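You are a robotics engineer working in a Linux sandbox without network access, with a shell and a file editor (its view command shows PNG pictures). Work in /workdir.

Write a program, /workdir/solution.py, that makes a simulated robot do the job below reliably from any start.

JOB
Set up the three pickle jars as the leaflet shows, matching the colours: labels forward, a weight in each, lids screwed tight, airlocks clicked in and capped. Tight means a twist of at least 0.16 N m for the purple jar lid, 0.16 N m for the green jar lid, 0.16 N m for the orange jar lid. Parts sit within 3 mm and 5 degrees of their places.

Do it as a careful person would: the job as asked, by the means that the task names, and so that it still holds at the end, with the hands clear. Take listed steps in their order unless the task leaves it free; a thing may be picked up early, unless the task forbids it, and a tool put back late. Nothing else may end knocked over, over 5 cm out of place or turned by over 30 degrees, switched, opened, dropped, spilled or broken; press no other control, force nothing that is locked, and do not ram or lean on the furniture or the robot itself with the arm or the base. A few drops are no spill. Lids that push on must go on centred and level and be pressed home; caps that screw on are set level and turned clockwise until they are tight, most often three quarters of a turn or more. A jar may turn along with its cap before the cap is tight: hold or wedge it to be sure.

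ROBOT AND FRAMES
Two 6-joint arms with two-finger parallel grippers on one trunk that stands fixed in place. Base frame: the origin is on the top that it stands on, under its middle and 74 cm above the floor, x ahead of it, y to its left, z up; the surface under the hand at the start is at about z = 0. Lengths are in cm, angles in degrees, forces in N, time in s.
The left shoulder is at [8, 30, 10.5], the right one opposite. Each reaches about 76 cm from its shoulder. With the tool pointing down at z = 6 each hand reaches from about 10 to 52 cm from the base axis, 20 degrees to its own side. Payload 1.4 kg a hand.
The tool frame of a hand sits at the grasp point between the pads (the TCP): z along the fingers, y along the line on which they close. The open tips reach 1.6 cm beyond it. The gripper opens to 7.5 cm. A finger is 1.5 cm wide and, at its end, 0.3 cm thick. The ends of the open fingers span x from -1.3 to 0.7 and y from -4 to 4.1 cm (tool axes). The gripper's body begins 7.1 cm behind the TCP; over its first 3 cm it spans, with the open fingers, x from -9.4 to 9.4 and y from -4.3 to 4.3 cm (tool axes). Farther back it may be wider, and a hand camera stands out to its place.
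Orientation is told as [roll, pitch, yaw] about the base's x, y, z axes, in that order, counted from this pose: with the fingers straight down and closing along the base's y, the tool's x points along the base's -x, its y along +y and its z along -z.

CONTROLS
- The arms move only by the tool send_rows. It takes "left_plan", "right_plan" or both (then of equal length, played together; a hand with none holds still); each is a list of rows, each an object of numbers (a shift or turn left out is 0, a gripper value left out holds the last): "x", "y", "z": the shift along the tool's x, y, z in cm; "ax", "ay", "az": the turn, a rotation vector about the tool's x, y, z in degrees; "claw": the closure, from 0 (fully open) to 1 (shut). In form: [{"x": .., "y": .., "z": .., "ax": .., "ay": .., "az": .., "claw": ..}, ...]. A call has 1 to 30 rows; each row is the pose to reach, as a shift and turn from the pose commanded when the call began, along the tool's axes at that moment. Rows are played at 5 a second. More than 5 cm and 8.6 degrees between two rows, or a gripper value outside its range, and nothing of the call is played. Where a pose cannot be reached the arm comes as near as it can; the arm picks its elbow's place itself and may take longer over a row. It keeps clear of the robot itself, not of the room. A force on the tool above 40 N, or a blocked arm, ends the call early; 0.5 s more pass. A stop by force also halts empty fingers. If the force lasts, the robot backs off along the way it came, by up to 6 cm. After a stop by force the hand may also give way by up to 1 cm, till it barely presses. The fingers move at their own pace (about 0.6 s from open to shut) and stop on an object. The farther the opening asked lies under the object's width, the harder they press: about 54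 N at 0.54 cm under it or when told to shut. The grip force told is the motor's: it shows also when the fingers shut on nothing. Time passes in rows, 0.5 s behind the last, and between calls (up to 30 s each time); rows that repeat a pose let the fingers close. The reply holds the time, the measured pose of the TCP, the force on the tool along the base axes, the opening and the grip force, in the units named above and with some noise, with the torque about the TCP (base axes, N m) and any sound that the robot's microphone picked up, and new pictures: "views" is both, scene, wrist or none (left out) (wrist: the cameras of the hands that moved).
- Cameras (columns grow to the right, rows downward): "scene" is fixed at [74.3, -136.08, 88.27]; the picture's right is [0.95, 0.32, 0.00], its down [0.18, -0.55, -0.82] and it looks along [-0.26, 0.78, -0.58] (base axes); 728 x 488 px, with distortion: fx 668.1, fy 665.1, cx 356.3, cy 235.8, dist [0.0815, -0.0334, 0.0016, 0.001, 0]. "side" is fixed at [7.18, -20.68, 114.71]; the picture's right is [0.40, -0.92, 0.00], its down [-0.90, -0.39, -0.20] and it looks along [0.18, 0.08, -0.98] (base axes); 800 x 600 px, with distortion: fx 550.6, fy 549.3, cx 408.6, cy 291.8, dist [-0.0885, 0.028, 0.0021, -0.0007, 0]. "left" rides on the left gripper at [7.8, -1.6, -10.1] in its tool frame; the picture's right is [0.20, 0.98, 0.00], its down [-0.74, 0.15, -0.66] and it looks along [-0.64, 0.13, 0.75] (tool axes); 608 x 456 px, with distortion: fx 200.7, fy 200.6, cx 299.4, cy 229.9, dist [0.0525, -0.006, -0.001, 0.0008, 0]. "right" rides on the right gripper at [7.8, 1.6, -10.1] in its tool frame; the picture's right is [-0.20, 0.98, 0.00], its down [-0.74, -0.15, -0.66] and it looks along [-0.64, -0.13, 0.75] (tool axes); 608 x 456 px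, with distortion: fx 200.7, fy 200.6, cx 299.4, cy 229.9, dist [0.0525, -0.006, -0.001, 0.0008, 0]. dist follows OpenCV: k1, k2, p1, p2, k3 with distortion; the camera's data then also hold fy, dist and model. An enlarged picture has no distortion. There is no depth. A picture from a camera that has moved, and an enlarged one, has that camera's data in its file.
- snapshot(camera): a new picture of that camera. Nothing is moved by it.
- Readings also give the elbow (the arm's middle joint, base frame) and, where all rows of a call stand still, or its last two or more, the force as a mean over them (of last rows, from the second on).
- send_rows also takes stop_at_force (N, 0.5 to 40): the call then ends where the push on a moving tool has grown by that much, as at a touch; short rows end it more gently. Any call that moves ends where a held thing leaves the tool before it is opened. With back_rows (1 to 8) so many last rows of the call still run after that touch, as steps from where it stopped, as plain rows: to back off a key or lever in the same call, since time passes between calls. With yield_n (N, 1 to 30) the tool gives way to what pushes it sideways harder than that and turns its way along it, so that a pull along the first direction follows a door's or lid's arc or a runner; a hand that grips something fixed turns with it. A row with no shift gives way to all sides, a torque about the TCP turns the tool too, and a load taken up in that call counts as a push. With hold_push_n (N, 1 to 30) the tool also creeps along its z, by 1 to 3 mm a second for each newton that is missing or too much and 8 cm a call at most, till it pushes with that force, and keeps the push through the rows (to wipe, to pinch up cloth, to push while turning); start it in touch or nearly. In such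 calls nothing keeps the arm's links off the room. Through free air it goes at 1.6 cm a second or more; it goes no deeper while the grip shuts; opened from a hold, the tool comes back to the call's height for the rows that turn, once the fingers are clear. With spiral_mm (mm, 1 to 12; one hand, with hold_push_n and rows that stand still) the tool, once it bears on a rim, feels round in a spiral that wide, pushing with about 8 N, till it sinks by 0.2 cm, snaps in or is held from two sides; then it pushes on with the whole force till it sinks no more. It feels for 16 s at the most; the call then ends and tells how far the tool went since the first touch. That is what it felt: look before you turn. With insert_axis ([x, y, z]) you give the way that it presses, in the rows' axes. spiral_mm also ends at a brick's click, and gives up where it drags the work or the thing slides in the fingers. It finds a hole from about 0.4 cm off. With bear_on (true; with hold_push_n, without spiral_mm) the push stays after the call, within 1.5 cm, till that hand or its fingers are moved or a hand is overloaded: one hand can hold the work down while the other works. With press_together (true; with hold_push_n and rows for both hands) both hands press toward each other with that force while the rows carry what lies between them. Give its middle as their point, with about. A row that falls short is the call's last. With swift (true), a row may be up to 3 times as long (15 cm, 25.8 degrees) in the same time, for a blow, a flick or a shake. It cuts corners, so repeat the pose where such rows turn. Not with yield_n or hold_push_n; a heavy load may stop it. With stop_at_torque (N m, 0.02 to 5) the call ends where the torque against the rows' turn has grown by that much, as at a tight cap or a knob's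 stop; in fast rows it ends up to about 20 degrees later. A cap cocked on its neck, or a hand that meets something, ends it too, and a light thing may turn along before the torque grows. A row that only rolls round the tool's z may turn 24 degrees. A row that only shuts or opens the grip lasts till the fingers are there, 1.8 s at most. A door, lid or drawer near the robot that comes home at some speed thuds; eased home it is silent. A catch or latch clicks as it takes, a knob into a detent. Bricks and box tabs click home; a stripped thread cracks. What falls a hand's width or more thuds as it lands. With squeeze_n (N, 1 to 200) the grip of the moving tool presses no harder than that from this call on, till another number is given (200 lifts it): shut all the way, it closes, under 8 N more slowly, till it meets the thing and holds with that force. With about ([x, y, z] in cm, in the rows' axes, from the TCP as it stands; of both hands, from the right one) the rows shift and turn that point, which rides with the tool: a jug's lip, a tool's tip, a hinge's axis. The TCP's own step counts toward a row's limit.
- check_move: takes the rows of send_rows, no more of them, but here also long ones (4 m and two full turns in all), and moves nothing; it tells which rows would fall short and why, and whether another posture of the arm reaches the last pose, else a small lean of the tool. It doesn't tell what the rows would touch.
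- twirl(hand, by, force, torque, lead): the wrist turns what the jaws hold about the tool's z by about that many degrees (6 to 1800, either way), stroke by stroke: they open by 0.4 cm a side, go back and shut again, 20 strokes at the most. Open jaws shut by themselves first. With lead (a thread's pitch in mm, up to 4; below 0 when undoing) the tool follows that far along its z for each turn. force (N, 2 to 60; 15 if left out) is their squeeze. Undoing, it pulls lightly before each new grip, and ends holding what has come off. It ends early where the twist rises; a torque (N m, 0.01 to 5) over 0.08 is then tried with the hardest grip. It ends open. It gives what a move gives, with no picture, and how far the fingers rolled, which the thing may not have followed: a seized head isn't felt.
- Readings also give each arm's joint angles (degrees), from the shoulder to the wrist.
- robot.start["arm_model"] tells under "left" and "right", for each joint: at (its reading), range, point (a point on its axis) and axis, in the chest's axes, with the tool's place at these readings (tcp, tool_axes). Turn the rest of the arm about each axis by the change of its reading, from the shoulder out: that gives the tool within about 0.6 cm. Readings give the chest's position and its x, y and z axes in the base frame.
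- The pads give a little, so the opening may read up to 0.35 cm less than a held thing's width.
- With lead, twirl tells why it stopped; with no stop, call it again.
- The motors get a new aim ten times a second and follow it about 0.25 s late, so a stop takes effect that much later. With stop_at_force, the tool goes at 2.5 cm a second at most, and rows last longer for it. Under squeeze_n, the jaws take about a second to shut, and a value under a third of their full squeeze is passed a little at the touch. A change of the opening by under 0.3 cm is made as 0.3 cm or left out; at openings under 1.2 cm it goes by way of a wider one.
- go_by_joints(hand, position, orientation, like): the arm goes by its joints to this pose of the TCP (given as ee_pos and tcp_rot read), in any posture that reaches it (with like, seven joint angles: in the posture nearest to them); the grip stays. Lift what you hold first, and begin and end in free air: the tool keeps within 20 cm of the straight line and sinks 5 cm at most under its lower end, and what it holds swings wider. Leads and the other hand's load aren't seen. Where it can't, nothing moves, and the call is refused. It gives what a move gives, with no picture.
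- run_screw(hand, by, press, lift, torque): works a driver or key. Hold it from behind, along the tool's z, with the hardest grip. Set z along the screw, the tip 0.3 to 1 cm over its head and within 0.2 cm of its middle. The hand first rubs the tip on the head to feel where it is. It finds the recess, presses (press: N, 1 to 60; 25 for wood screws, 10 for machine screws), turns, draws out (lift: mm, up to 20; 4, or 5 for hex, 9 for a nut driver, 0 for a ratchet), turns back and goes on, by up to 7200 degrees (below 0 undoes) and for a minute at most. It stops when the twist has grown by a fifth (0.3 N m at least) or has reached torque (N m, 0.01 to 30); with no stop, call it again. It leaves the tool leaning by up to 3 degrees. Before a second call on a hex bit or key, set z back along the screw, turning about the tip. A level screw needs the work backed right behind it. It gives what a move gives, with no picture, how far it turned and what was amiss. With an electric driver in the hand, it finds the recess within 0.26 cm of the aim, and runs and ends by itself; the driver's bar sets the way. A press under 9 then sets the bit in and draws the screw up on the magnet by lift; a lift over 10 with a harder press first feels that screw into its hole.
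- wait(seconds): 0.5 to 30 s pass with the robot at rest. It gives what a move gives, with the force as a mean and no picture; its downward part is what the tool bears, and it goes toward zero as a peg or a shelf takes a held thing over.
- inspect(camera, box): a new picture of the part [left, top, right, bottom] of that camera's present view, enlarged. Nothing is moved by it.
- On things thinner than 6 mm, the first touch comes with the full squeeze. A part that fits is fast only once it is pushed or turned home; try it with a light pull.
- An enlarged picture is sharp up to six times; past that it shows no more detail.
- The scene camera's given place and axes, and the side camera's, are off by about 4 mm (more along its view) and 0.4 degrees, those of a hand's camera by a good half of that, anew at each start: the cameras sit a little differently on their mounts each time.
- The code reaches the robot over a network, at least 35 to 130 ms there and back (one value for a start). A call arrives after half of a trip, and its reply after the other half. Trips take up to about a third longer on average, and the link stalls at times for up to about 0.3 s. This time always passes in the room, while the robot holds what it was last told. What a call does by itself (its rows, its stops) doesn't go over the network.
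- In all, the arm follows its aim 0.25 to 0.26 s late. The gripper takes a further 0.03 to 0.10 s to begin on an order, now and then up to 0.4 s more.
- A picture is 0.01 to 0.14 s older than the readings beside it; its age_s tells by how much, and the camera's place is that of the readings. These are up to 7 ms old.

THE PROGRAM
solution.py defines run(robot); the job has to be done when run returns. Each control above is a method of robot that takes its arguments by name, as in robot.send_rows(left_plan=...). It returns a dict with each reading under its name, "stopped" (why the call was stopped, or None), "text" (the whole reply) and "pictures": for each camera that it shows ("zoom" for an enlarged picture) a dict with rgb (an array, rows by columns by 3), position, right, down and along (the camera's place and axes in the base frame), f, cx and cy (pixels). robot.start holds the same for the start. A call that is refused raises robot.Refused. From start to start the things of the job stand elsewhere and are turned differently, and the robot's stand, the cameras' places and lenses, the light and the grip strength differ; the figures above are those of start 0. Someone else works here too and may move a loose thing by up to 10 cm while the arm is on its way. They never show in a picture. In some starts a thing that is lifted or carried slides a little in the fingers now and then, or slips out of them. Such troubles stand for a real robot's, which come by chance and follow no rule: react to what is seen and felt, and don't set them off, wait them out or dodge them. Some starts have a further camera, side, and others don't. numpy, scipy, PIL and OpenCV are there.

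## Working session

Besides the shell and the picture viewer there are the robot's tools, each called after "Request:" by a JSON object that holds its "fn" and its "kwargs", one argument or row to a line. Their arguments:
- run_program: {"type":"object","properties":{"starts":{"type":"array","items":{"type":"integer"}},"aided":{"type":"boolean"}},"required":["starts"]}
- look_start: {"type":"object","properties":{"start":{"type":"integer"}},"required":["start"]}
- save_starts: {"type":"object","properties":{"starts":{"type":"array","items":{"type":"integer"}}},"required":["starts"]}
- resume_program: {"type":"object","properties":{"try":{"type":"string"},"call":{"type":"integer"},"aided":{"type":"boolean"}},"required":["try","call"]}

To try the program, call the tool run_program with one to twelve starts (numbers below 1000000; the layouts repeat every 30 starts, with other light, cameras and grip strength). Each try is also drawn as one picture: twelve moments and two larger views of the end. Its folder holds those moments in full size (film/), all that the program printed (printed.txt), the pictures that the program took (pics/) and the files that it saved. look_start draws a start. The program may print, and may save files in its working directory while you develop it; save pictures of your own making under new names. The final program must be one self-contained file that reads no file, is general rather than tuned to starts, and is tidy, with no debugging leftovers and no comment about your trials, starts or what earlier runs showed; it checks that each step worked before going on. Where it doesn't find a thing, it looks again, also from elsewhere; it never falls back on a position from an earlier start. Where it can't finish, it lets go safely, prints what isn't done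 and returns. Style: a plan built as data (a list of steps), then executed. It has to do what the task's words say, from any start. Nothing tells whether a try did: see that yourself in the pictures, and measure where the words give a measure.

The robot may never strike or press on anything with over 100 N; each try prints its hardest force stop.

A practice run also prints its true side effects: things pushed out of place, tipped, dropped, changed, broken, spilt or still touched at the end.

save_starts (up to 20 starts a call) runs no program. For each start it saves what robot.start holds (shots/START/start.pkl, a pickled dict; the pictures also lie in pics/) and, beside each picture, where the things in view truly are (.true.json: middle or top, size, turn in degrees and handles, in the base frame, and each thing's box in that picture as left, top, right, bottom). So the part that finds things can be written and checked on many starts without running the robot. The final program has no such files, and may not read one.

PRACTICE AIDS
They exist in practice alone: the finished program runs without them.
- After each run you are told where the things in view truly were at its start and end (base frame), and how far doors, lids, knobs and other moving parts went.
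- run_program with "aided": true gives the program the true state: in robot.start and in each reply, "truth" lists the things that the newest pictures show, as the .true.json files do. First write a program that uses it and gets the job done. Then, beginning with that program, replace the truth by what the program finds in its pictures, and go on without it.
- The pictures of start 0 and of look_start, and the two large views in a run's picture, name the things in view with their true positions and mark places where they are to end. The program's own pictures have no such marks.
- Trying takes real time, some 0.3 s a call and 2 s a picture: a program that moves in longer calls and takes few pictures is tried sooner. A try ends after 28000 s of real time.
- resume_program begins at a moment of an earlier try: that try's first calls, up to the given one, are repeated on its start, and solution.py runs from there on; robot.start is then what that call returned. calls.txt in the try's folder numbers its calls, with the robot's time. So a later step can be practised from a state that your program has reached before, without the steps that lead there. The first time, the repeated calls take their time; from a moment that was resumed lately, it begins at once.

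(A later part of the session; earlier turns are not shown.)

```bash
cd /workdir && cat src/k_job.py
```

```text
# ---------------------------------------------------------------- the job

# How each part is set on its seat: how high over it the hand stops, the push that follows, how high the part then
# rests, and from what height on it must have caught on the rim.
SETTING = {'jar': (0.5, 3, 0, 0.85), 'weight': (0.3, 1.5, 0, 1.5), 'lid': (1.1, 3, 0.8, 0.94),
           'airlock': (0.25, 0, 0.15, 0.55), 'cap': (0.15, 3, 0, 0.55)}
TWIST = 0.3  # N m; well over the 0.16 that count as tight
THREAD = 700  # about how far a lid turns from resting on its thread to tight
CENTRED = 0.13  # how near to its jar's axis a weight is set
SHIFTED = 0.2  # from how far off that axis it is set anew, though the lid is on
ATTEMPTS = 15
BACKED_OFF = frame(-3.5 * Z)
# Where a part is aimed at, from its seat, in one try after another.
GROPING = np.vstack([np.zeros((2, 3)), 0.25 * spin(Z, [0, 180, 60, 240, 120, 300])[:, :3, 0]])


class Job(Handler):
    def __init__(self, robot):
        super().__init__(robot)
        self.reopened = None  # the colour of a jar that is being opened and closed again
        self.flaws = []  # what has been done, but not as well as asked

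    def entries(self, thing, colour):
        """The poses from which a part goes into its seat."""
        return likenesses(thing, moved(self.seat(thing.kind, colour), (thing.shape.entry + 0.5) * Z))

    def order(self):
        """The pockets, beginning with the one that the others would stand in front of."""
        return sorted(COLOURS, key=lambda colour: -min(norm(place(self.seat('jar', colour)) - base) for base in BASES.values()))

    def in_its_turn(self, thing, colour):
        """The other things as they will stand when a part's turn comes."""
        turns = list(itertools.product(PARTS, self.order()))
        before = turns[:turns.index((thing.kind, colour))]
        return ([Thing(kind, pocket, self.seat(kind, pocket), pocket) for kind, pocket in before]
                + [other for other in self.besides(thing) if (other.kind, other.colour) not in before
                   and other.kind not in ('stand', *PARTS[:PARTS.index(thing.kind)])] + self.homes)

    def lay_out(self):
        """Fetch the parts that would be hard to reach once the jars stand in the rack."""
        for thing in sorted((thing for thing in self.things if thing.kind in PARTS and thing.loose),
                            key=lambda thing: min(norm(thing.middle - base) for base in BASES.values())):
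            colour = thing.colour or self.order()[-1]
            solids = self.among(self.in_its_turn(thing, colour))
            if taking_cost(thing, solids) < 5:
                continue
            rests = self.rests(thing, self.besides(thing))
            parking = {arm: grasp_costs(arm, thing, rests.reshape(-1, 4, 4), solids[arm]) for arm in solids}
            ending = {arm: grasp_costs(arm, thing, self.entries(thing, colour), solids[arm]) + fitting_costs(thing) for arm in solids}
            self.shift(thing, rests.reshape(-1, 4, 4), onward_costs(thing, rests, parking, ending))

    def aim(self, arm, kind, colour):
        """A seat as the arm has to aim at it from here, and how surely: 2 by the part under it, 1 by the rack, else 0."""
        rack, off = self.sight_rack(arm), None
        seat = self.seat(kind, colour) if rack is None else rack @ frame([self.pockets[colour], 0, SHAPES[kind].seat])
        if kind == 'lid' and arm.held:
            off = self.neck_offset(arm, self.fitted('jar', colour), seat)
        elif kind in ('airlock', 'cap') and place(arm.camera)[2] > SHAPES['lid'].seat + 3.3:
            lid = self.measure(arm, self.fitted('lid', colour), 0.4)
            if lid is not None and lean(lid) < 3:
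                off = place(lid) + (SHAPES[kind].seat - SHAPES['lid'].seat) * Z - place(seat)
        if off is not None and norm(off[:2]) < 0.6 and abs(off[2]) < 0.7:
            return moved(seat, off), 2
        return seat, int(rack is not None)

    def neck_offset(self, arm, jar, seat):
        """How far from a lid's seat the neck of its jar is seen, or None. Along the view that counts by half."""
        down = frame((jar.shape.seat - SHAPES['lid'].seat) * Z)
        view = self.view(arm, jar, apply(seat, rings((3.5, -3), (3.5, 3))))
        glass = best_of(fit(view, jar, start, freedom(start, place(seat), np.eye(3), [0.25, 0.25, 0.1], [0.5, 0.5, 2]))
                        for start in moved(seat @ down, GROPING[1:]))
        off = (place(glass.pose @ np.linalg.inv(down)) - place(seat)) * [1, 1, 0]
        ray = unit((place(seat) - place(view.pose)) * [1, 1, 0])
        return off - ray * (off @ ray) / 2 if glass.quality > 0.5 and glass.in_sight > 0.1 else None

    def line_up(self, arm, colour, entry, offset):
        """Bring the load close over its seat, turned like the entry pose. Returns the pose that it is to sink to."""
        thing = arm.held
        turn = bearing(entry[:3, 0]) - bearing(self.seat(thing.kind, colour)[:3, 0])
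        too_low = thing.shape.seat + 4.5 - place(arm.camera)[2]  # seen edge-on, a seat's distance is unsure
        if too_low > 0:
            with contextlib.suppress(Trouble):
                arm.settle(moved(arm.tool, too_low * Z), 0.4)
        aims = []
        for tolerance in (0.15, 0.1):
            aims.insert(0, self.aim(arm, thing.kind, colour))
            seat = moved(swung(max(aims, key=lambda aim: aim[1])[0], turn), offset)
            self.lower(arm, seat, thing.shape.entry + 0.6, tolerance)
            self.measure_held(arm)
        if thing.labels.argmax():
            raise Trouble(f'the label of the {thing} is not in front')
        self.lower(arm, seat, thing.shape.entry + 0.3, 0.07)
        return seat

    def sink(self, arm, seat):
        """Lower the load into its seat. False if it has come down on the rim, or beside it."""
        height, push, _, caught = SETTING[arm.held.kind]
        if arm.held.kind in ROUND:
            arm.squeeze(LIGHT)
        with contextlib.suppress(Trouble):
            self.lower(arm, seat, height, 0.07 if arm.held.kind == 'weight' else 0.2)
            if push:
                arm.press(push)
        arm.check_load()
        if arm.held.kind == 'airlock' and not self.is_over(place(arm.load), arm.held.colour, 0.8):
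            return False
        return place(arm.load)[2] - place(seat)[2] < caught

    def insert(self, arm, colour):
        """Bring the load to its seat and sink it in. Returns the seat as the arm sees it."""
        entry = self.carry(arm, self.entries(arm.held, colour), 1.5)
        for offset in GROPING:
            seat = self.line_up(arm, colour, entry, offset)
            if self.sink(arm, seat):
                return moved(seat, -offset)
            arm.withdraw(1.5 * Z)
            self.measure_held(arm)
        raise Trouble(f'the {arm.held} does not go in')

    def put_in(self, kind, colour):
        """Set a part on its seat, unless it is there."""
        if self.fitted(kind, colour):
            return
        parts = [thing for thing in self.find(kind) if thing.loose and thing.colour in (None, colour)]
        in_the_way = [thing for thing in parts if self.is_over(thing.middle, colour, 3)]
        thing = min(in_the_way or parts, key=lambda thing: taking_cost(thing, self.among(self.besides(thing))))
        arm = self.bring(thing, self.entries(thing, colour), fitting_costs(thing)).arm
        snaps, rest = arm.snaps, SETTING[kind][2] * Z
        try:
            seat = self.insert(arm, colour)
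            self.let_go(arm)
        except Slipped:
            if kind == 'jar' or not self.is_over(place(arm.load), colour, 4):
                raise
            seat, arm.held = self.seat(kind, colour), None  # it may have fallen onto its seat
            arm.withdraw(RISE[kind] * Z)
        thing.pose, thing.pocket, thing.clicked = moved(self.seat(kind, colour), rest), colour, arm.snaps > snaps
        self.confirm(arm, thing, moved(seat, rest))

    def confirm(self, arm, thing, expected):
        """Check that a part that has been let go stands at its place; in doubt, from other sides too."""
        astray = []
        for turn in (None, 0, 50, -50):
            if turn is not None:
                self.face(arm, thing.middle, 8, bearing(thing.middle - BASES[arm.hand]) + turn)
                expected = thing.pose
            seen = self.measure(arm, thing, 0.5)
            seen = self.find_cocked(arm, thing) if seen is None else seen
            if seen is not None:
                off = place(seen) - place(expected)
                level = lean(seen) < (4 if thing.kind in ('jar', 'cap') else 7)
                if norm(off[:2]) < (1.3 if thing.kind == 'weight' else 0.45) and abs(off[2]) < 0.6 and level:
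                    return
                astray.append(seen)
            if len(astray) == 2:
                break
        if not astray:
            self.lose(thing)
        thing.pose, thing.pocket = astray[-1], None
        raise Trouble(f'the {thing} does not sit right')

    def reach_over(self, thing, height, tilts, opening):
        """Get an arm close to gripping a fitted part at a height, by the easiest of the tilts, the first being liked best.

        Returns the arm, the gripping pose, and where the part is seen.
        """
        azimuths, slants = grid(AZIMUTHS, tilts).T
        choices = frame(place(thing.pose) + height * Z) @ facing(azimuths, slants) @ frame(-Z)
        solids = self.among(self.besides(thing, self.fitted('jar', thing.pocket)))
        costs = {arm: hardship(arm, np.stack([choices, choices @ BACKED_OFF], 1), opening, solids[arm]) @ [1, 0.3]
                 + np.abs(slants - tilts[0]) / 15 + 3 * (not arm.calibrated) for arm in solids}
        arm = min(costs, key=lambda arm: costs[arm].min())
        if not np.isfinite(costs[arm].min()):
            raise Trouble(f'the {thing} is out of reach')
        tool = choices[costs[arm].argmin()]
        self.engage(arm)
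        arm.set_opening(opening)
        self.travel(arm, tool @ BACKED_OFF)
        seen = self.measure(arm, thing, 0.5)
        if seen is None:
            arm.shunned.append(tool)
            self.confirm(arm, thing, thing.pose)
            raise Trouble(f'the {thing} cannot be made out from this side')
        return arm, tool, seen

    def off_centre(self, arm, weight):
        """Where a weight is seen, and how far from the axis of its jar; that is None unless both are made out."""
        jar, points = self.fitted('jar', weight.pocket), weight.points()
        view = self.view(arm, weight, points + 0.75 * np.sign(points - weight.middle))
        disc = best_of(fit(view, weight, start, freedom(start, place(start), np.eye(3), [0.25, 0.25, 0.1], [0.5] * 3),
                           (20, 10, 6, 4, 3)) for start in moved(weight.pose, GROPING[1:]))
        view.screens.append(weight.points(disc.pose))
        shift = place(disc.pose) - place(weight.pose)
        starts = moved(jar.pose, [shift, shift * Z])
        glass = best_of(fit(view, jar, start, freedom(start, place(disc.pose), np.eye(3), [0.25, 0.25, 0.05], [1, 1, 2]))
                        for start in starts)
        axis = place(glass.pose @ frame((weight.shape.seat - jar.shape.seat + 0.45) * Z))
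        sure = min(disc.quality, glass.quality) > 0.5
        return place(disc.pose), view.offset(place(disc.pose @ frame(0.45 * Z)), axis) if sure else None

    def put_weight_in(self, colour):
        """Put a weight in a jar. It has play there, so it is taken anew and set right until it lies in the middle."""
        self.put_in('weight', colour)
        weight = self.fitted('weight', colour)
        arm, tool, _ = self.reach_over(weight, weight.shape.grip_z + 0.2, (22, 17, 27, 32, 40), 2.2)
        grasp, swerve = np.linalg.inv(weight.pose) @ tool, np.zeros(3)
        for count in range(5):
            seen, off = self.off_centre(arm, weight)
            if off is None or not CENTRED + 0.015 * count < norm(off) < 0.9:
                return
            swerve += 0.6 * off * (count > 0)
            seat, _ = self.aim(arm, 'weight', colour)
            pose = moved(weight.pose, [*seen[:2], place(seat)[2]] - place(weight.pose))
            with arm.trying(tool):
                arm.settle(moved(pose @ grasp, 1.5 * Z), 0.1)
                self.take(arm, weight, pose, grasp, LIGHT)
            self.sink(arm, moved(pose, -off - swerve))
            self.let_go(arm)
            weight.pose = self.seat('weight', colour)

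    def stroke(self, arm, lid, point):
        """The tool poses of the longest clockwise turn about a point on the lid."""
        azimuths = bearing(point - BASES[arm.hand]) + np.arange(60, -61, -5)
        strokes = []
        for tilt in (20, 25, 15, 30, 35, 40, 45):
            tools = frame(point) @ facing(azimuths, tilt) @ frame(-Z)
            easy = hardship(arm, tools, FULLY_OPEN, self.solids(arm, self.besides(lid))) < 3
            strokes += [tools[list(run)] for fine, run in itertools.groupby(range(len(tools)), easy.__getitem__) if fine]
        longest = max(strokes, key=lambda tools: min(len(tools), 19), default=())
        if len(longest) < 5:
            raise Trouble(f'there is no room to turn the {lid}')
        return longest

    def turn_lid(self, lid, way):
        """Turn a lid stroke by stroke: down until it resists twice at the start of a stroke (way 1), or up till it is free (-1).

        The grip is light while the lid runs easily. Returns the arm.
        """
        arm, _, seen = self.reach_over(lid, lid.shape.grip_z, (20, 30, 40), FULLY_OPEN)
        point, first, stops = place(seen) + lid.shape.grip_z * Z, lid.turned, 0
        tools = self.stroke(arm, lid, point)[::way]
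        self.travel(arm, within_limits(arm, tools[0] @ BACKED_OFF))
        while True:
            if lid.turned > first + 2 * THREAD or stops > 3:
                raise Trouble(f'the {lid} does not turn as it should')
            sunk = SETTING['lid'][2] * np.diff(np.clip([first, lid.turned], 0, THREAD)) / THREAD
            arm.settle(moved(tools[0], -sunk * Z), 0.15)
            arm.grip(lid, LIGHT)
            if stops or lid.turned > THREAD or way < 0 and lid.turned == first:
                arm.squeeze(30)
            start = arm.tool
            turns = turned(start, np.outer(-5 * way * np.arange(1, len(tools)), Z), point)
            stopped = arm.follow(turns, stop_at_torque=TWIST if way > 0 else 5 * TWIST, **arm.pushing(3))
            angle = norm(between(start, arm.tool)[3:])
            lid.turned += way * angle
            stops = stops + 1 if 'torque' in (stopped or '') and angle < 20 else 0
            arm.release(7.2)
            if stops == 2 and way > 0 or lid.turned < -90:
                break
            arm.follow(np.array([*turns[:int(angle / 5)][::-1], start]))
        arm.withdraw(RISE['lid'] * Z)
        lid.pose = moved(self.seat('lid', lid.pocket), (way < 0) * SETTING['lid'][2] * Z)
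        return arm

    def take_lid_off(self, colour):
        lid, = self.find('lid', colour)
        if lid.pocket:
            self.turn_lid(lid, -1)
            lid.pocket, lid.turned = None, 0.0
        if place(lid.pose)[2] > POCKET_FLOOR + SHAPES['jar'].grip_z:
            rests = self.rests(lid, self.besides(lid)).reshape(-1, 4, 4)
            self.shift(lid, rests, 0.03 * norm(place(rests) - lid.middle))

    def screw_lid(self, colour):
        self.put_in('lid', colour)
        lid = self.fitted('lid', colour)
        arm = self.turn_lid(lid, 1)
        self.confirm(arm, lid, self.aim(arm, 'lid', colour)[0])

    def under_lid(self, colour):
        """How far a weight lies from the axis of its closed jar, as it is seen through the glass from the sides."""
        weight, lid = self.fitted('weight', colour), self.fitted('lid', colour)
        points = np.vstack([weight.points(), lid.points()])
        arm = self.arm_for(weight.middle)
        self.engage(arm)
        stiffness, pull, sightings = np.eye(2) / 0.4 ** 2, np.zeros(2), 0
        for turn in (-50, 50, 0, -25, 25):
            self.face(arm, weight.middle, 7, bearing(weight.middle - BASES[arm.hand]) + turn, 40)
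            view = self.view(arm, lid, points + np.sign(points - weight.middle))
            top = best_of(fit_resting(view, lid, moved(lid.pose, shift), 0.3) for shift in GROPING[1:])
            view.screens.append(lid.points(top.pose))
            due = frame(place(top.pose) + (weight.shape.seat - lid.shape.seat) * Z)
            disc = best_of(fit(view, weight, start, freedom(start, place(start), np.eye(3), [0.25, 0.25, 0.05], [0.3] * 3),
                               (10, 6, 4, 3)) for start in moved(due, GROPING[1:]))
            if top.quality > 0.25 and disc.quality > SEEN['weight']:
                ray = unit(place(due) - place(view.pose))
                sureness = spin(Z, bearing(ray))[:2, :2] * [ray[2] ** 2 / 0.025, 1 / 0.05]  # along the view, and across it
                stiffness += sureness @ sureness.T
                pull += sureness @ sureness.T @ view.offset(place(disc.pose), place(due))[:2]
                sightings += 1
            if sightings >= 2 and abs(norm(np.linalg.solve(stiffness, pull)) - SHIFTED) > 0.06:
                break
        return norm(np.linalg.solve(stiffness, pull))

    def check_weight(self, colour):
        """Open a jar, set its weight right and close it again, if the weight has shifted while the lid went on."""
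        for count in itertools.count():
            if self.reopened != colour and self.under_lid(colour) < SHIFTED + 0.02 * count:
                return
            if count == 3:
                return self.flaws.append(f'The weight in the {colour} jar does not stay in the middle.')
            self.reopened = colour
            self.take_lid_off(colour)
            self.put_weight_in(colour)
            self.screw_lid(colour)
            self.reopened = None

    def click_airlock(self, colour):
        """Set the airlock into its grommet, take it anew from above and press it home."""
        self.put_in('airlock', colour)
        airlock = self.fitted('airlock', colour)
        if airlock.clicked:
            return
        opening = airlock.shape.grip_width + PLAY['airlock']
        arm, tool, seen = self.reach_over(airlock, 5.6, (15, 10, 20, 30, 40), opening)
        with arm.trying(tool):
            arm.settle(moved(tool, place(seen @ frame(5.6 * Z)) - place(airlock.pose) - 5.6 * Z), 0.1)
            arm.grip(airlock, LIGHT)
            arm.squeeze(200)
            snaps = arm.snaps
            arm.bear_down(32)
            airlock.clicked = arm.snaps > snaps
            arm.release(opening)
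            arm.withdraw(3 * Z)
            if not airlock.clicked:
                raise Trouble(f'the {airlock} has not clicked')
        airlock.pose = self.seat('airlock', colour)

    def put_stand_back(self):
        """Put the airlock stand back, if it has been set aside or pushed."""
        for stand, home in zip(self.find('stand'), self.homes):
            change = between(home.pose, stand.pose)
            if norm(change[:3]) > 3 or norm(change[3:]) > 18:
                self.shift(stand, home.pose[None])

    def check_stand(self):
        """Look at the airlock stand anew, and put it back if need be."""
        self.clear_hands()
        for stand in self.find('stand'):
            self.things.remove(stand)
            if not self.seek_large('stand', self.cameras) and any(self.measure(eye, stand) is not None for eye in self.cameras):
                self.things.append(stand)
        if self.homes and not any(self.seek_large('stand', eyes) for eyes in self.poses_to_search_from()):
            raise Trouble('the airlock stand is not in sight')
        self.put_stand_back()

    def empty_hands(self):
        """Set down, straight below, whatever is still held."""
        for arm in self.arms.values():
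            if arm.held:
                arm.move(moved(arm.tool, -place(arm.tool)[2] * Z), 0.5, stop_at_force=GENTLE)
                self.let_go(arm)

    def clear_hands(self):
        for arm in self.arms.values():
            self.park(arm)

    def plan(self):
        """The steps of the job, each as what it is to do and a call that does it."""
        per_jar = [('stand the {} jar in its pocket, label forward', functools.partial(self.put_in, 'jar')),
                   ('put a weight in the {} jar', self.put_weight_in),
                   ('screw the {} lid on', self.screw_lid),
                   ('see that the weight lies in the middle of the {} jar', self.check_weight),
                   ('click the {} airlock in', self.click_airlock),
                   ('cap the {} airlock', functools.partial(self.put_in, 'cap'))]
        return [('bring the parts within reach', self.lay_out),
                ('put the airlock stand back', self.put_stand_back),
                *((text.format(colour), functools.partial(action, colour)) for text, action in per_jar for colour in self.order()),
                ('see that the airlock stand is at its place', self.check_stand),
                ('take the hands away', self.clear_hands)]

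    def attempt(self, action):
        """Do a step, anew after any trouble. Returns the last trouble if it stays undone."""
        trouble = None
        for _ in range(ATTEMPTS):
            try:
                if trouble:
                    print(f'Trying anew, because {trouble}.')
                    self.recover()
                if self.arms['right'].calibrated and (trouble or self.missing()):
                    self.search()
                    self.set_upright()
                return action()
            except (Trouble, self.robot.Refused) as error:
                if isinstance(trouble, NotFound) and isinstance(error, NotFound):
                    return error
                trouble = error
        return trouble

    def execute(self, steps):
        """Do the steps in their order. True if all are done."""
        for index, (_, action) in enumerate(steps):
            trouble = self.attempt(action)
            if trouble:
                self.give_up()
                print(f'Stopped, because {trouble}. Not done:', *(text for text, _ in steps[index:]), sep='\n- ')
                return False
        return True

    def give_up(self):
        for action in (self.recover, self.put_stand_back, self.empty_hands, self.clear_hands):
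            with contextlib.suppress(Trouble, self.robot.Refused):
                action()


def run(robot):
    job = Job(robot)
    looking = [('find the rack', job.survey), ('find the parts', job.find_parts), ("read the rack's labels", job.read_rack)]
    if job.execute(looking) and job.execute(job.plan()) and not job.flaws:
        print('The three jars are set up.')
    else:
        print(*job.flaws, 'The job is not finished.', sep='\n')
```

```bash
cd /workdir && cat src/f_arm.py src/h_bench.py
```

```text
# ---------------------------------------------------------------- driving an arm

GENTLE = 9.0  # the force at which a careful move stops
LIGHT = 6.0  # a squeeze under which the pads give way before a jar tips


def rows_to(start, aims):
    return [dict(zip(('x', 'y', 'z', 'ax', 'ay', 'az'), map(float, row))) for row in between(start, np.array(aims))]


def read_pose(reply, hand):
    pose = frame(reply[f'{hand}_ee_pos'])
    pose[:3, :3] = Rotation.from_euler('xyz', reply[f'{hand}_tcp_rot'], degrees=True).as_matrix()
    return pose @ FINGERS_DOWN


def white_balance(rgb):
    """Channel gains that make the picture's pale parts neutral."""
    pixels = rgb[::3, ::3].reshape(-1, 3) + 1.0
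    pixels = pixels[(pixels.max(1) > 60) & (pixels.max(1) < 235)]
    gains = np.ones(3)
    for spread in (0.3, 0.15, 0.08):
        even = pixels * gains
        pale = even[np.ptp(even, axis=1) < spread * even.max(1)]
        if len(pale) > 100:
            gains /= np.median(pale / pale.mean(1, keepdims=True), 0)
    return gains


def zoom_box(view, points, margin=8):
    """The part of a picture, with the picture's proportions, that holds these points."""
    pixels = np.clip(view.pixel(points), 0, view.size)
    share = np.clip(((np.ptp(pixels, axis=0) + 2 * margin) / view.size).max(), 0.17, 1)
    corner = np.clip((pixels.min(0) + pixels.max(0) - share * view.size) / 2, 0, (1 - share) * view.size)
    return [int(value) for value in (*corner, *(corner + share * view.size))]


class FixedCamera:
    def __init__(self, robot, name):
        self.robot, self.name = robot, name
        self.picture = robot.start['pictures'][name]
        self.balance = white_balance(self.picture['rgb'])
        self.pose = camera_pose(self.picture)

    def look(self, points=None):
        """A view; if points are given, enlarged to their part of the picture."""
        if points is None:
            picture = self.robot.snapshot(camera=self.name)['pictures'][self.name]
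        else:
            box = zoom_box(View(self.picture, self.pose, self.balance), points)
            picture = self.robot.inspect(camera=self.name, box=box)['pictures']['zoom']
        return View(picture, self.pose, self.balance)


class Arm:
    """One arm. Its methods take and give true tool poses; its reading is what the motors tell."""

    def __init__(self, robot, hand, calibration):
        self.robot, self.hand, self.calibration = robot, hand, calibration
        self.take(robot.start)
        self.picture = robot.start['pictures'][hand]
        self.balance = white_balance(self.picture['rgb'])
        calibration.mounts[hand] = np.linalg.inv(self.reading) @ camera_pose(self.picture)
        self.held = None
        self.hold = self.first_hold = None  # the held thing's pose in the tool frame: now, and when it was gripped
        self.narrowest = 0.0  # the least opening at which the fingers may still hold what they gripped
        self.calibrated = False
        self.snaps = 0  # how many have been heard
        self.shunned = []  # tool poses from which something has gone wrong

    def take(self, reply):
        self.reading = read_pose(reply, self.hand)
        self.opening = reply[f'{self.hand}_grip_width']
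        self.force = np.array(reply[f'{self.hand}_contact_force'])
        self.gripping = reply[f'{self.hand}_finger_force'] > 3

    @property
    def tool(self):
        return self.calibration.tool(self.hand, self.reading)

    @property
    def joints(self):
        return backward(self.hand, self.reading)

    @property
    def camera(self):
        return self.calibration.camera(self.hand, self.reading)

    @property
    def load(self):
        """The pose of the held thing."""
        return self.tool @ self.hold

    @contextlib.contextmanager
    def trying(self, tool):
        """Shun a tool pose from now on, if what is done there ends in trouble."""
        try:
            yield
        except Trouble:
            self.shunned.append(tool)
            raise

    def pushing(self, force):
        """Options that keep a push straight down through a call."""
        return {'hold_push_n': force, 'insert_axis': (-self.reading[2, :3]).tolist()}

    def send(self, rows, **options):
        """Play rows. Returns why they were stopped, or None."""
        reply = self.robot.send_rows(**{f'{self.hand}_plan': rows}, **options)
        self.take(reply)
        self.snaps += 'snap' in reply['text'].partition('heard:')[2].partition('\n')[0]
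        return reply['stopped'] or ('a pose is out of reach' if 'out of reach' in reply['text'] else None)

    def follow(self, tools, **options):
        """Go through these poses. Returns why the arm stopped short, or None."""
        joints = self.calibration.joints(self.hand, tools, JOINT_LOW[2] + 3)
        aims = forward(self.hand, np.clip(joints, 1.5 - JOINT_HIGH, JOINT_HIGH - 1.5))
        stopped = None
        while len(aims) and not stopped:
            aims = np.concatenate([line(*pair, 4, 8) for pair in zip([self.reading, *aims], aims)])
            stopped = self.send(rows_to(self.reading, aims[:30]), **options)
            aims = aims[30:]
        return stopped

    def move(self, tool, step=1.0, **options):
        return self.follow(line(self.tool, tool, step), **options)

    def settle(self, tool, tolerance):
        """Go gently to a pose close by, and correct until the readings agree with it."""
        stops = 0
        for _ in range(7):
            way, off = between(self.tool, tool), place(tool) - place(self.tool)
            if stops == 3 or norm(off[:2]) < tolerance and abs(off[2]) < max(tolerance, 0.15) and norm(way[3:]) < 1:
                break
            share = max(0.5, 1 - 0.12 / max(norm(off), 0.01))
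            stops += bool(self.move(self.tool @ frame(share * way[:3], way[3:]), 0.5, stop_at_force=GENTLE))
            self.check_load()
        if norm(place(tool) - place(self.tool)) > tolerance + 0.3:
            raise Trouble(f'the {self.hand} hand is held back')

    def press(self, force):
        self.send([{}] * 6, **self.pushing(force))

    def bear_down(self, most):
        """Press straight down, ever harder, until there is a snap or the force is most; then ease off."""
        start, joints, snaps = self.reading, self.joints, self.snaps
        aim = start
        for force in np.arange(4, 1.8 * most, 2.5):
            aim, before = strained(self.hand, joints, -force * Z), aim
            if self.send(rows_to(before, [aim] * 3)):
                return
            if self.snaps > snaps or self.force[2] > most:
                break
        self.send(rows_to(aim, line(aim, start, 0.3, 1.0)[-30:]))

    def withdraw(self, way):
        """Move off by a shift, also after a push that has left the arm strained."""
        goal = moved(self.tool, way)
        if not self.move(goal) and norm(place(self.tool) - place(goal)) > 0.4:
            self.move(goal)

    def set_opening(self, width):
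        if abs(self.opening - width) > 0.15:
            rows = [{'claw': float(np.clip(1 - width / FULLY_OPEN, 0, 1))}] * 2
            self.send(rows, **({'squeeze_n': 40} if width < self.opening else {}))

    def squeeze(self, force):
        self.send([{'claw': 1.0}] * 3, squeeze_n=force)

    def release(self, width):
        """Open from a slack grip, so that a tipped jar settles softly: a jolt would shift the weight in it."""
        self.squeeze(1)
        self.set_opening(width)

    def grip(self, thing, squeeze, width=None):
        """Shut the fingers, and check that they stop at the thing's width."""
        self.send([{'claw': 1.0}] * 5, squeeze_n=squeeze)
        if abs(self.opening + 0.1 - (width or thing.shape.grip_width)) > 0.4:
            raise Trouble(f'the fingers did not close on the {thing}')
        self.narrowest = 0.6 * min(self.opening, thing.shape.grip_width)

    @property
    def has_lost_load(self):
        return self.held is not None and self.opening < self.narrowest

    def check_load(self):
        if self.has_lost_load:
            raise Slipped(f'the {self.held} has slipped out of the fingers')

    def look(self, points=None):
        """A view from the hand's camera; if points are given, enlarged to their part of the picture."""
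        if points is None:
            picture = self.robot.snapshot(camera=self.hand)['pictures'][self.hand]
        else:
            whole = View(self.picture, self.camera, self.balance)
            picture = self.robot.inspect(camera=self.hand, box=zoom_box(whole, points))['pictures']['zoom']
        self.reading = camera_pose(picture) @ np.linalg.inv(self.calibration.mounts[self.hand])
        return View(picture, self.camera, self.balance)

    def screens(self):
        """Convex point sets that make up the arm."""
        upper, fore, wrist, _ = links(self.hand, backward(self.hand, self.tool))
        hand = (*finger_points(self.opening), grid((-9.8, 0.5), (-4.4, 4.4), (-7.2, -9.3)), rings((3, -9), (3, -19)) - 4.4 * X)
        return [apply(self.tool, points) for points in hand] + [
            apply(wrist, grid((-9, 3), (-3, 3), (-2, 10))), apply(fore, rings((3.5, -3), (3.5, FOREARM + 3))),
            apply(upper, rings((4, -3), (4, UPPER_ARM + 3))), BASES[self.hand] + rings((5, -10.5), (5, 3))]


# ---------------------------------------------------------------- the work top: what is where, and getting about

PARKING = 20
# The quality of a fit from which a thing counts as seen where it is expected.
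SEEN = {'jar': 0.33, 'weight': 0.5, 'lid': 0.42, 'airlock': 0.3, 'cap': 0.45, 'rack': 0.45, 'stand': 0.55, 'leaflet': 0.6}

# Convex point sets that make up the robot's mast: foot, strut, neck and head.
MAST = [rings((4.6, 0), (4.6, 5), (3.2, 9)), np.vstack([rings((1.7, 6)), rings((1.9, 54)) - 15.7 * X]),
        np.vstack([rings((2, 54)) - 15.7 * X, rings((2, 64)) - 13 * X]), grid((-13.5, -8.5), (-5.5, 5.5), (62.5, 68))]


def parked(hand, outward):
    """The tool's pose with the arm drawn in and turned so far away from the other."""
    return forward(hand, np.array([outward if hand == 'left' else -outward, -20, 100, 75, 0, 0.0]))


def wall(pose, distance):
    """A wall that fills the room from a distance along a pose's y on."""
    return block(200, 100, 0, 100).at(pose @ frame((distance + 100) * Y))


def fence_round(points, margin):
    """Walls at a margin round points of the table."""
    corners = cv2.convexHull(np.float32(points[:, :2]))
    corners = np.pad(cv2.approxPolyDP(corners, 3, True)[:, 0], ((0, 0), (0, 1)))
    return [wall(frame(corner, bearing(corner - onward) * Z), margin) for corner, onward in zip(corners, np.roll(corners, -1, 0))]


class Bench:
    def __init__(self, robot):
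        self.robot = robot
        self.calibration = Calibration({})
        self.arms = {hand: Arm(robot, hand, self.calibration) for hand in BASES}
        self.things = []
        self.walls = []
        self.bounds = []  # those of the walls that stay, wherever things are seen later on
        self.unseen = []  # solids that stand in for things not found yet
        self.random = np.random.default_rng(0)

    def find(self, kind, colour=None):
        return [thing for thing in self.things if thing.kind == kind and colour in (None, thing.colour)]

    def besides(self, *things):
        return [other for other in self.things if other not in things]

    def other(self, arm):
        return next(other for other in self.arms.values() if other is not arm)

    def arm_for(self, point):
        """The arm that best takes a look at a point."""
        return min(self.arms.values(), key=lambda arm: norm(point - BASES[arm.hand]) + 25 * (not arm.calibrated))

    def fence_in(self):
        """The room's walls are not measured: the arms stay over the part of the table in use, and before the leaflet's back."""
        rack, (leaflet,) = self.calibration.rack(), self.find('leaflet')
        rack = rack @ spin(Z, 180 * (to_local(rack, leaflet.middle)[1] < 0))
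        known, depth = [thing.middle for thing in self.things], to_local(rack, leaflet.middle)[1] + 11
        for hand, base in BASES.items():
            tools = np.array([read_pose(self.robot.start, hand), parked(hand, PARKING)])
            known += [base + rings((9, 0)), *(place(tool) + rings((5, 0)) for tool in tools)]
            balls = np.vstack([*arm_balls(hand, backward(hand, tools)), *carried(tools, hand_balls(hand, FULLY_OPEN))])
            depth = max(depth, (to_local(rack, balls[:, :3])[:, 1] + balls[:, 3]).max() + 0.5)
        self.bounds = self.bounds or [wall(rack, depth)]
        self.walls = self.bounds + fence_round(np.vstack(known), 13)

    def solids(self, arm, things=None):
        """All that an arm has to keep clear of: as it is now, or among the given things with the other arm parked."""
        other = self.other(arm)
        tool = other.tool if things is None else parked(other.hand, PARKING)
        balls = np.vstack([arm_balls(other.hand, backward(other.hand, tool)), carried(tool, np.array([(-1, 0, -8, 11.0)])),
                           (*BASES[other.hand], 8.2)])
        return (ROBOT_SOLIDS + self.walls + self.unseen + [drum(radius, -radius, radius).at(frame(middle)) for *middle, radius in balls]
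                + solids_of(self.besides(arm.held) if things is None else things))

    def travel(self, arm, goal):
        way = route(arm, goal, self.solids(arm), self.random)
        if way is None:
            arm.shunned.append(goal)
            raise Trouble(f'the {arm.hand} arm has no clear way')
        stopped = arm.follow(way)
        arm.check_load()
        for tolerance in (0.3, 1.0):
            if not stopped and tolerance < norm(place(arm.tool) - place(goal)) < 3:
                stopped = arm.move(goal)
        if stopped or norm(place(arm.tool) - place(goal)) > 1.5:
            arm.shunned.append(goal)
            raise Trouble(f'the {arm.hand} arm did not get there: {stopped}')

    def rise(self, arm):
        """Lift the tool over all that stands near it."""
        near = [thing.points() for thing in self.besides(arm.held) if thing.kind in PARTS and norm(thing.middle - place(arm.tool)) < 15]
        height = max([9.6] + [points[:, 2].max() for points in near]) + 3 + 5 * (arm.held is not None) - place(arm.tool)[2]
        if height > 0:
            arm.follow(within_limits(arm, line(arm.tool, moved(arm.tool, height * Z))))

    def park(self, arm, outward=PARKING):
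        if norm(place(arm.tool) - place(parked(arm.hand, outward))) > 3:
            self.travel(arm, parked(arm.hand, outward))

    def engage(self, arm):
        """Get an arm ready for work: the other one out of the way, and its own errors known."""
        self.park(self.other(arm))
        if not arm.calibrated:
            self.calibrate(arm)

    def viewpoint(self, arm, point, distance, azimuth, tilt):
        """A tool pose with a clear view of a point, about so far ahead of the fingers and pointing about so."""
        heading = bearing(point - BASES[arm.hand])
        azimuths, tilts, distances = grid(heading + np.arange(-120, 121, 15), np.arange(-10, 71, 10),
                                          distance * np.array([1, 0.7, 1.4, 2])).T
        tools = frame(point) @ facing(azimuths, tilts) @ frame(-distances[:, None] * Z)
        solids = self.solids(arm)
        least = 1.5 if arm.calibrated else 3.5
        cost = hardship(arm, tools, arm.opening, solids, least=least, easy=least + 1.5)
        cost += np.abs(wrapped(azimuths - azimuth)) / 25 + np.abs(tilts - tilt) / 15 + 2 * np.abs(np.log(distances / distance))
        able = np.flatnonzero(np.isfinite(cost))
        if not len(able):
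            raise Trouble(f'the {arm.hand} arm cannot get a view of it')
        eyes = place(tools[able] @ self.calibration.mounts[arm.hand])
        rays = point + np.linspace(0.05, 1, 20)[:, None] * (eyes[:, None] - point)
        others = [solid for solid in solids if solid.distance(point) > 1.0]
        cost[able] += 5 * ramp(clearance(np.pad(rays, ((0, 0), (0, 0), (0, 1))), others), 2, 0)
        return tools[cost.argmin()]

    def face(self, arm, point, distance, azimuth=None, tilt=30):
        """Bring an arm's camera to a view of a point, by default from the side of the arm's base."""
        azimuth = bearing(point - BASES[arm.hand]) if azimuth is None else azimuth
        self.travel(arm, self.viewpoint(arm, point, distance, azimuth, tilt))

    def screens(self, thing):
        """All that may hide a thing."""
        screens = MAST + [screen for arm in self.arms.values() for screen in arm.screens()]
        for arm in self.arms.values():
            if arm.held:
                arm.held.pose = arm.load
        for other in self.besides(thing):
            below = thing.pocket and other.pocket == thing.pocket and other.shape.seat < thing.shape.seat
            if not below and (other.kind not in ('rack', 'stand') or thing.kind == 'stand'):
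                points = other.points()
                if other.kind == 'leaflet':
                    points = points[points[:, 2] > 4]
                screens.append(np.maximum(points, [-np.inf, -np.inf, RACK_TOP]) if other.pocket else points)
        return screens

    def view(self, eye, thing, points=None):
        """A view of a thing from an arm or a fixed camera; if points are given, enlarged to their part of the picture."""
        view = eye.look(points)
        view.screens = self.screens(thing)
        return view

    def sight_rack(self, arm):
        """The rack's pose as the arm has to aim at it from here, or None; each sighting improves the calibration."""
        rack, = self.find('rack')
        view = self.view(arm, rack)
        local = self.calibration.learn(arm.hand, arm.reading, view, rack)
        rack.pose = self.calibration.rack()
        return local

    def calibrate(self, arm):
        """Look at the rack with the wrist in many postures."""
        rack, = self.find('rack')
        sightings = 0
        for along, distance, azimuth, tilt in ((0, 20, 0, 35), (0, 16, -60, 25), (-6, 12, -90, 45), (6, 12, -20, 55),
                                               (-5, 12, 0, 10), (6, 12, 50, 45), (0, 16, 90, 25), (0, 14, 20, 20)):
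            point = place(rack.pose @ frame([along, 0, 2]))
            self.face(arm, point, distance, bearing(point - BASES[arm.hand]) + azimuth, tilt)
            sightings += self.sight_rack(arm) is not None
        if sightings < 4:
            raise Trouble(f'the {arm.hand} hand camera does not make out the rack')
        arm.calibrated = True

    def measure(self, eye, thing, doubt=1.0):
        """Measure a thing that lies within a few times doubt of where it was. Returns its pose as it is seen, or None."""
        middle, points = thing.middle, thing.points()
        view = self.view(eye, thing, points + 1.5 * doubt * np.sign(points - middle))
        turns = doubt * np.linspace(-36, 36, 7) if thing.shape.period > 1 or 30 < lean(thing.pose) < 150 else np.zeros(1)
        poses = spread(turned(thing.pose, np.outer(turns, Z), middle), grid(*2 * [doubt * np.linspace(-2.5, 2.5, 15)], (0,)))
        found = best_of([fit_resting(view, thing, thing.pose, doubt), locate(view, thing, poses, 3, 0.8 * doubt)])
        if found.quality < SEEN[thing.kind] or found.in_sight < 0.25:
            return None
        if thing.kind == 'jar':
            note_labels(view, thing, found)
        if not thing.pocket:
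            thing.pose = found.pose
            thing.pose = moved(found.pose, (middle - thing.middle) * Z)
        return found.pose

    def find_cocked(self, arm, thing):
        """The pose of a part that has caught at a slant on its seat, or None."""
        points = thing.points()
        tilts, ways = grid((12, 24, 36), np.arange(0, 360, 30)).T
        poses = turned(thing.pose, tilts[:, None] * spin(Z, ways)[:, :3, 0], place(thing.pose))
        poses = spread(poses, grid(*2 * [np.linspace(-1.2, 1.2, 7)], (-0.4, 0.2, 0.8)))
        found = locate(self.view(arm, thing, points + 2 * np.sign(points - thing.middle)), thing, poses, 8, 0.8)
        return found.pose if found and found.quality > SEEN[thing.kind] + 0.08 and found.in_sight > 0.45 else None

    def measure_held(self, arm):
        """Measure how the held part sits in the fingers. True if it is seen there."""
        arm.check_load()
        thing = arm.held
        thing.pose = arm.load
        if thing.kind not in PARTS:
            return False
        view = arm.look(thing.points() + np.sign(thing.points() - thing.middle))
        view.screens = arm.screens()[:4]
        found = fit_held(view, thing, arm.tool, arm.hold, arm.first_hold)
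        if found.quality < SEEN[thing.kind]:
            return False
        hold = np.linalg.inv(arm.tool) @ found.pose
        if thing.kind == 'jar':
            note_labels(view, thing, found)
            if max(found.by_piece[-4:]) < 0.5 and (found.quality < 0.55 or slide(arm.hold, hold)[0] < 0.8):
                return False
        thing.pose, arm.hold = found.pose, hold
        return True
```

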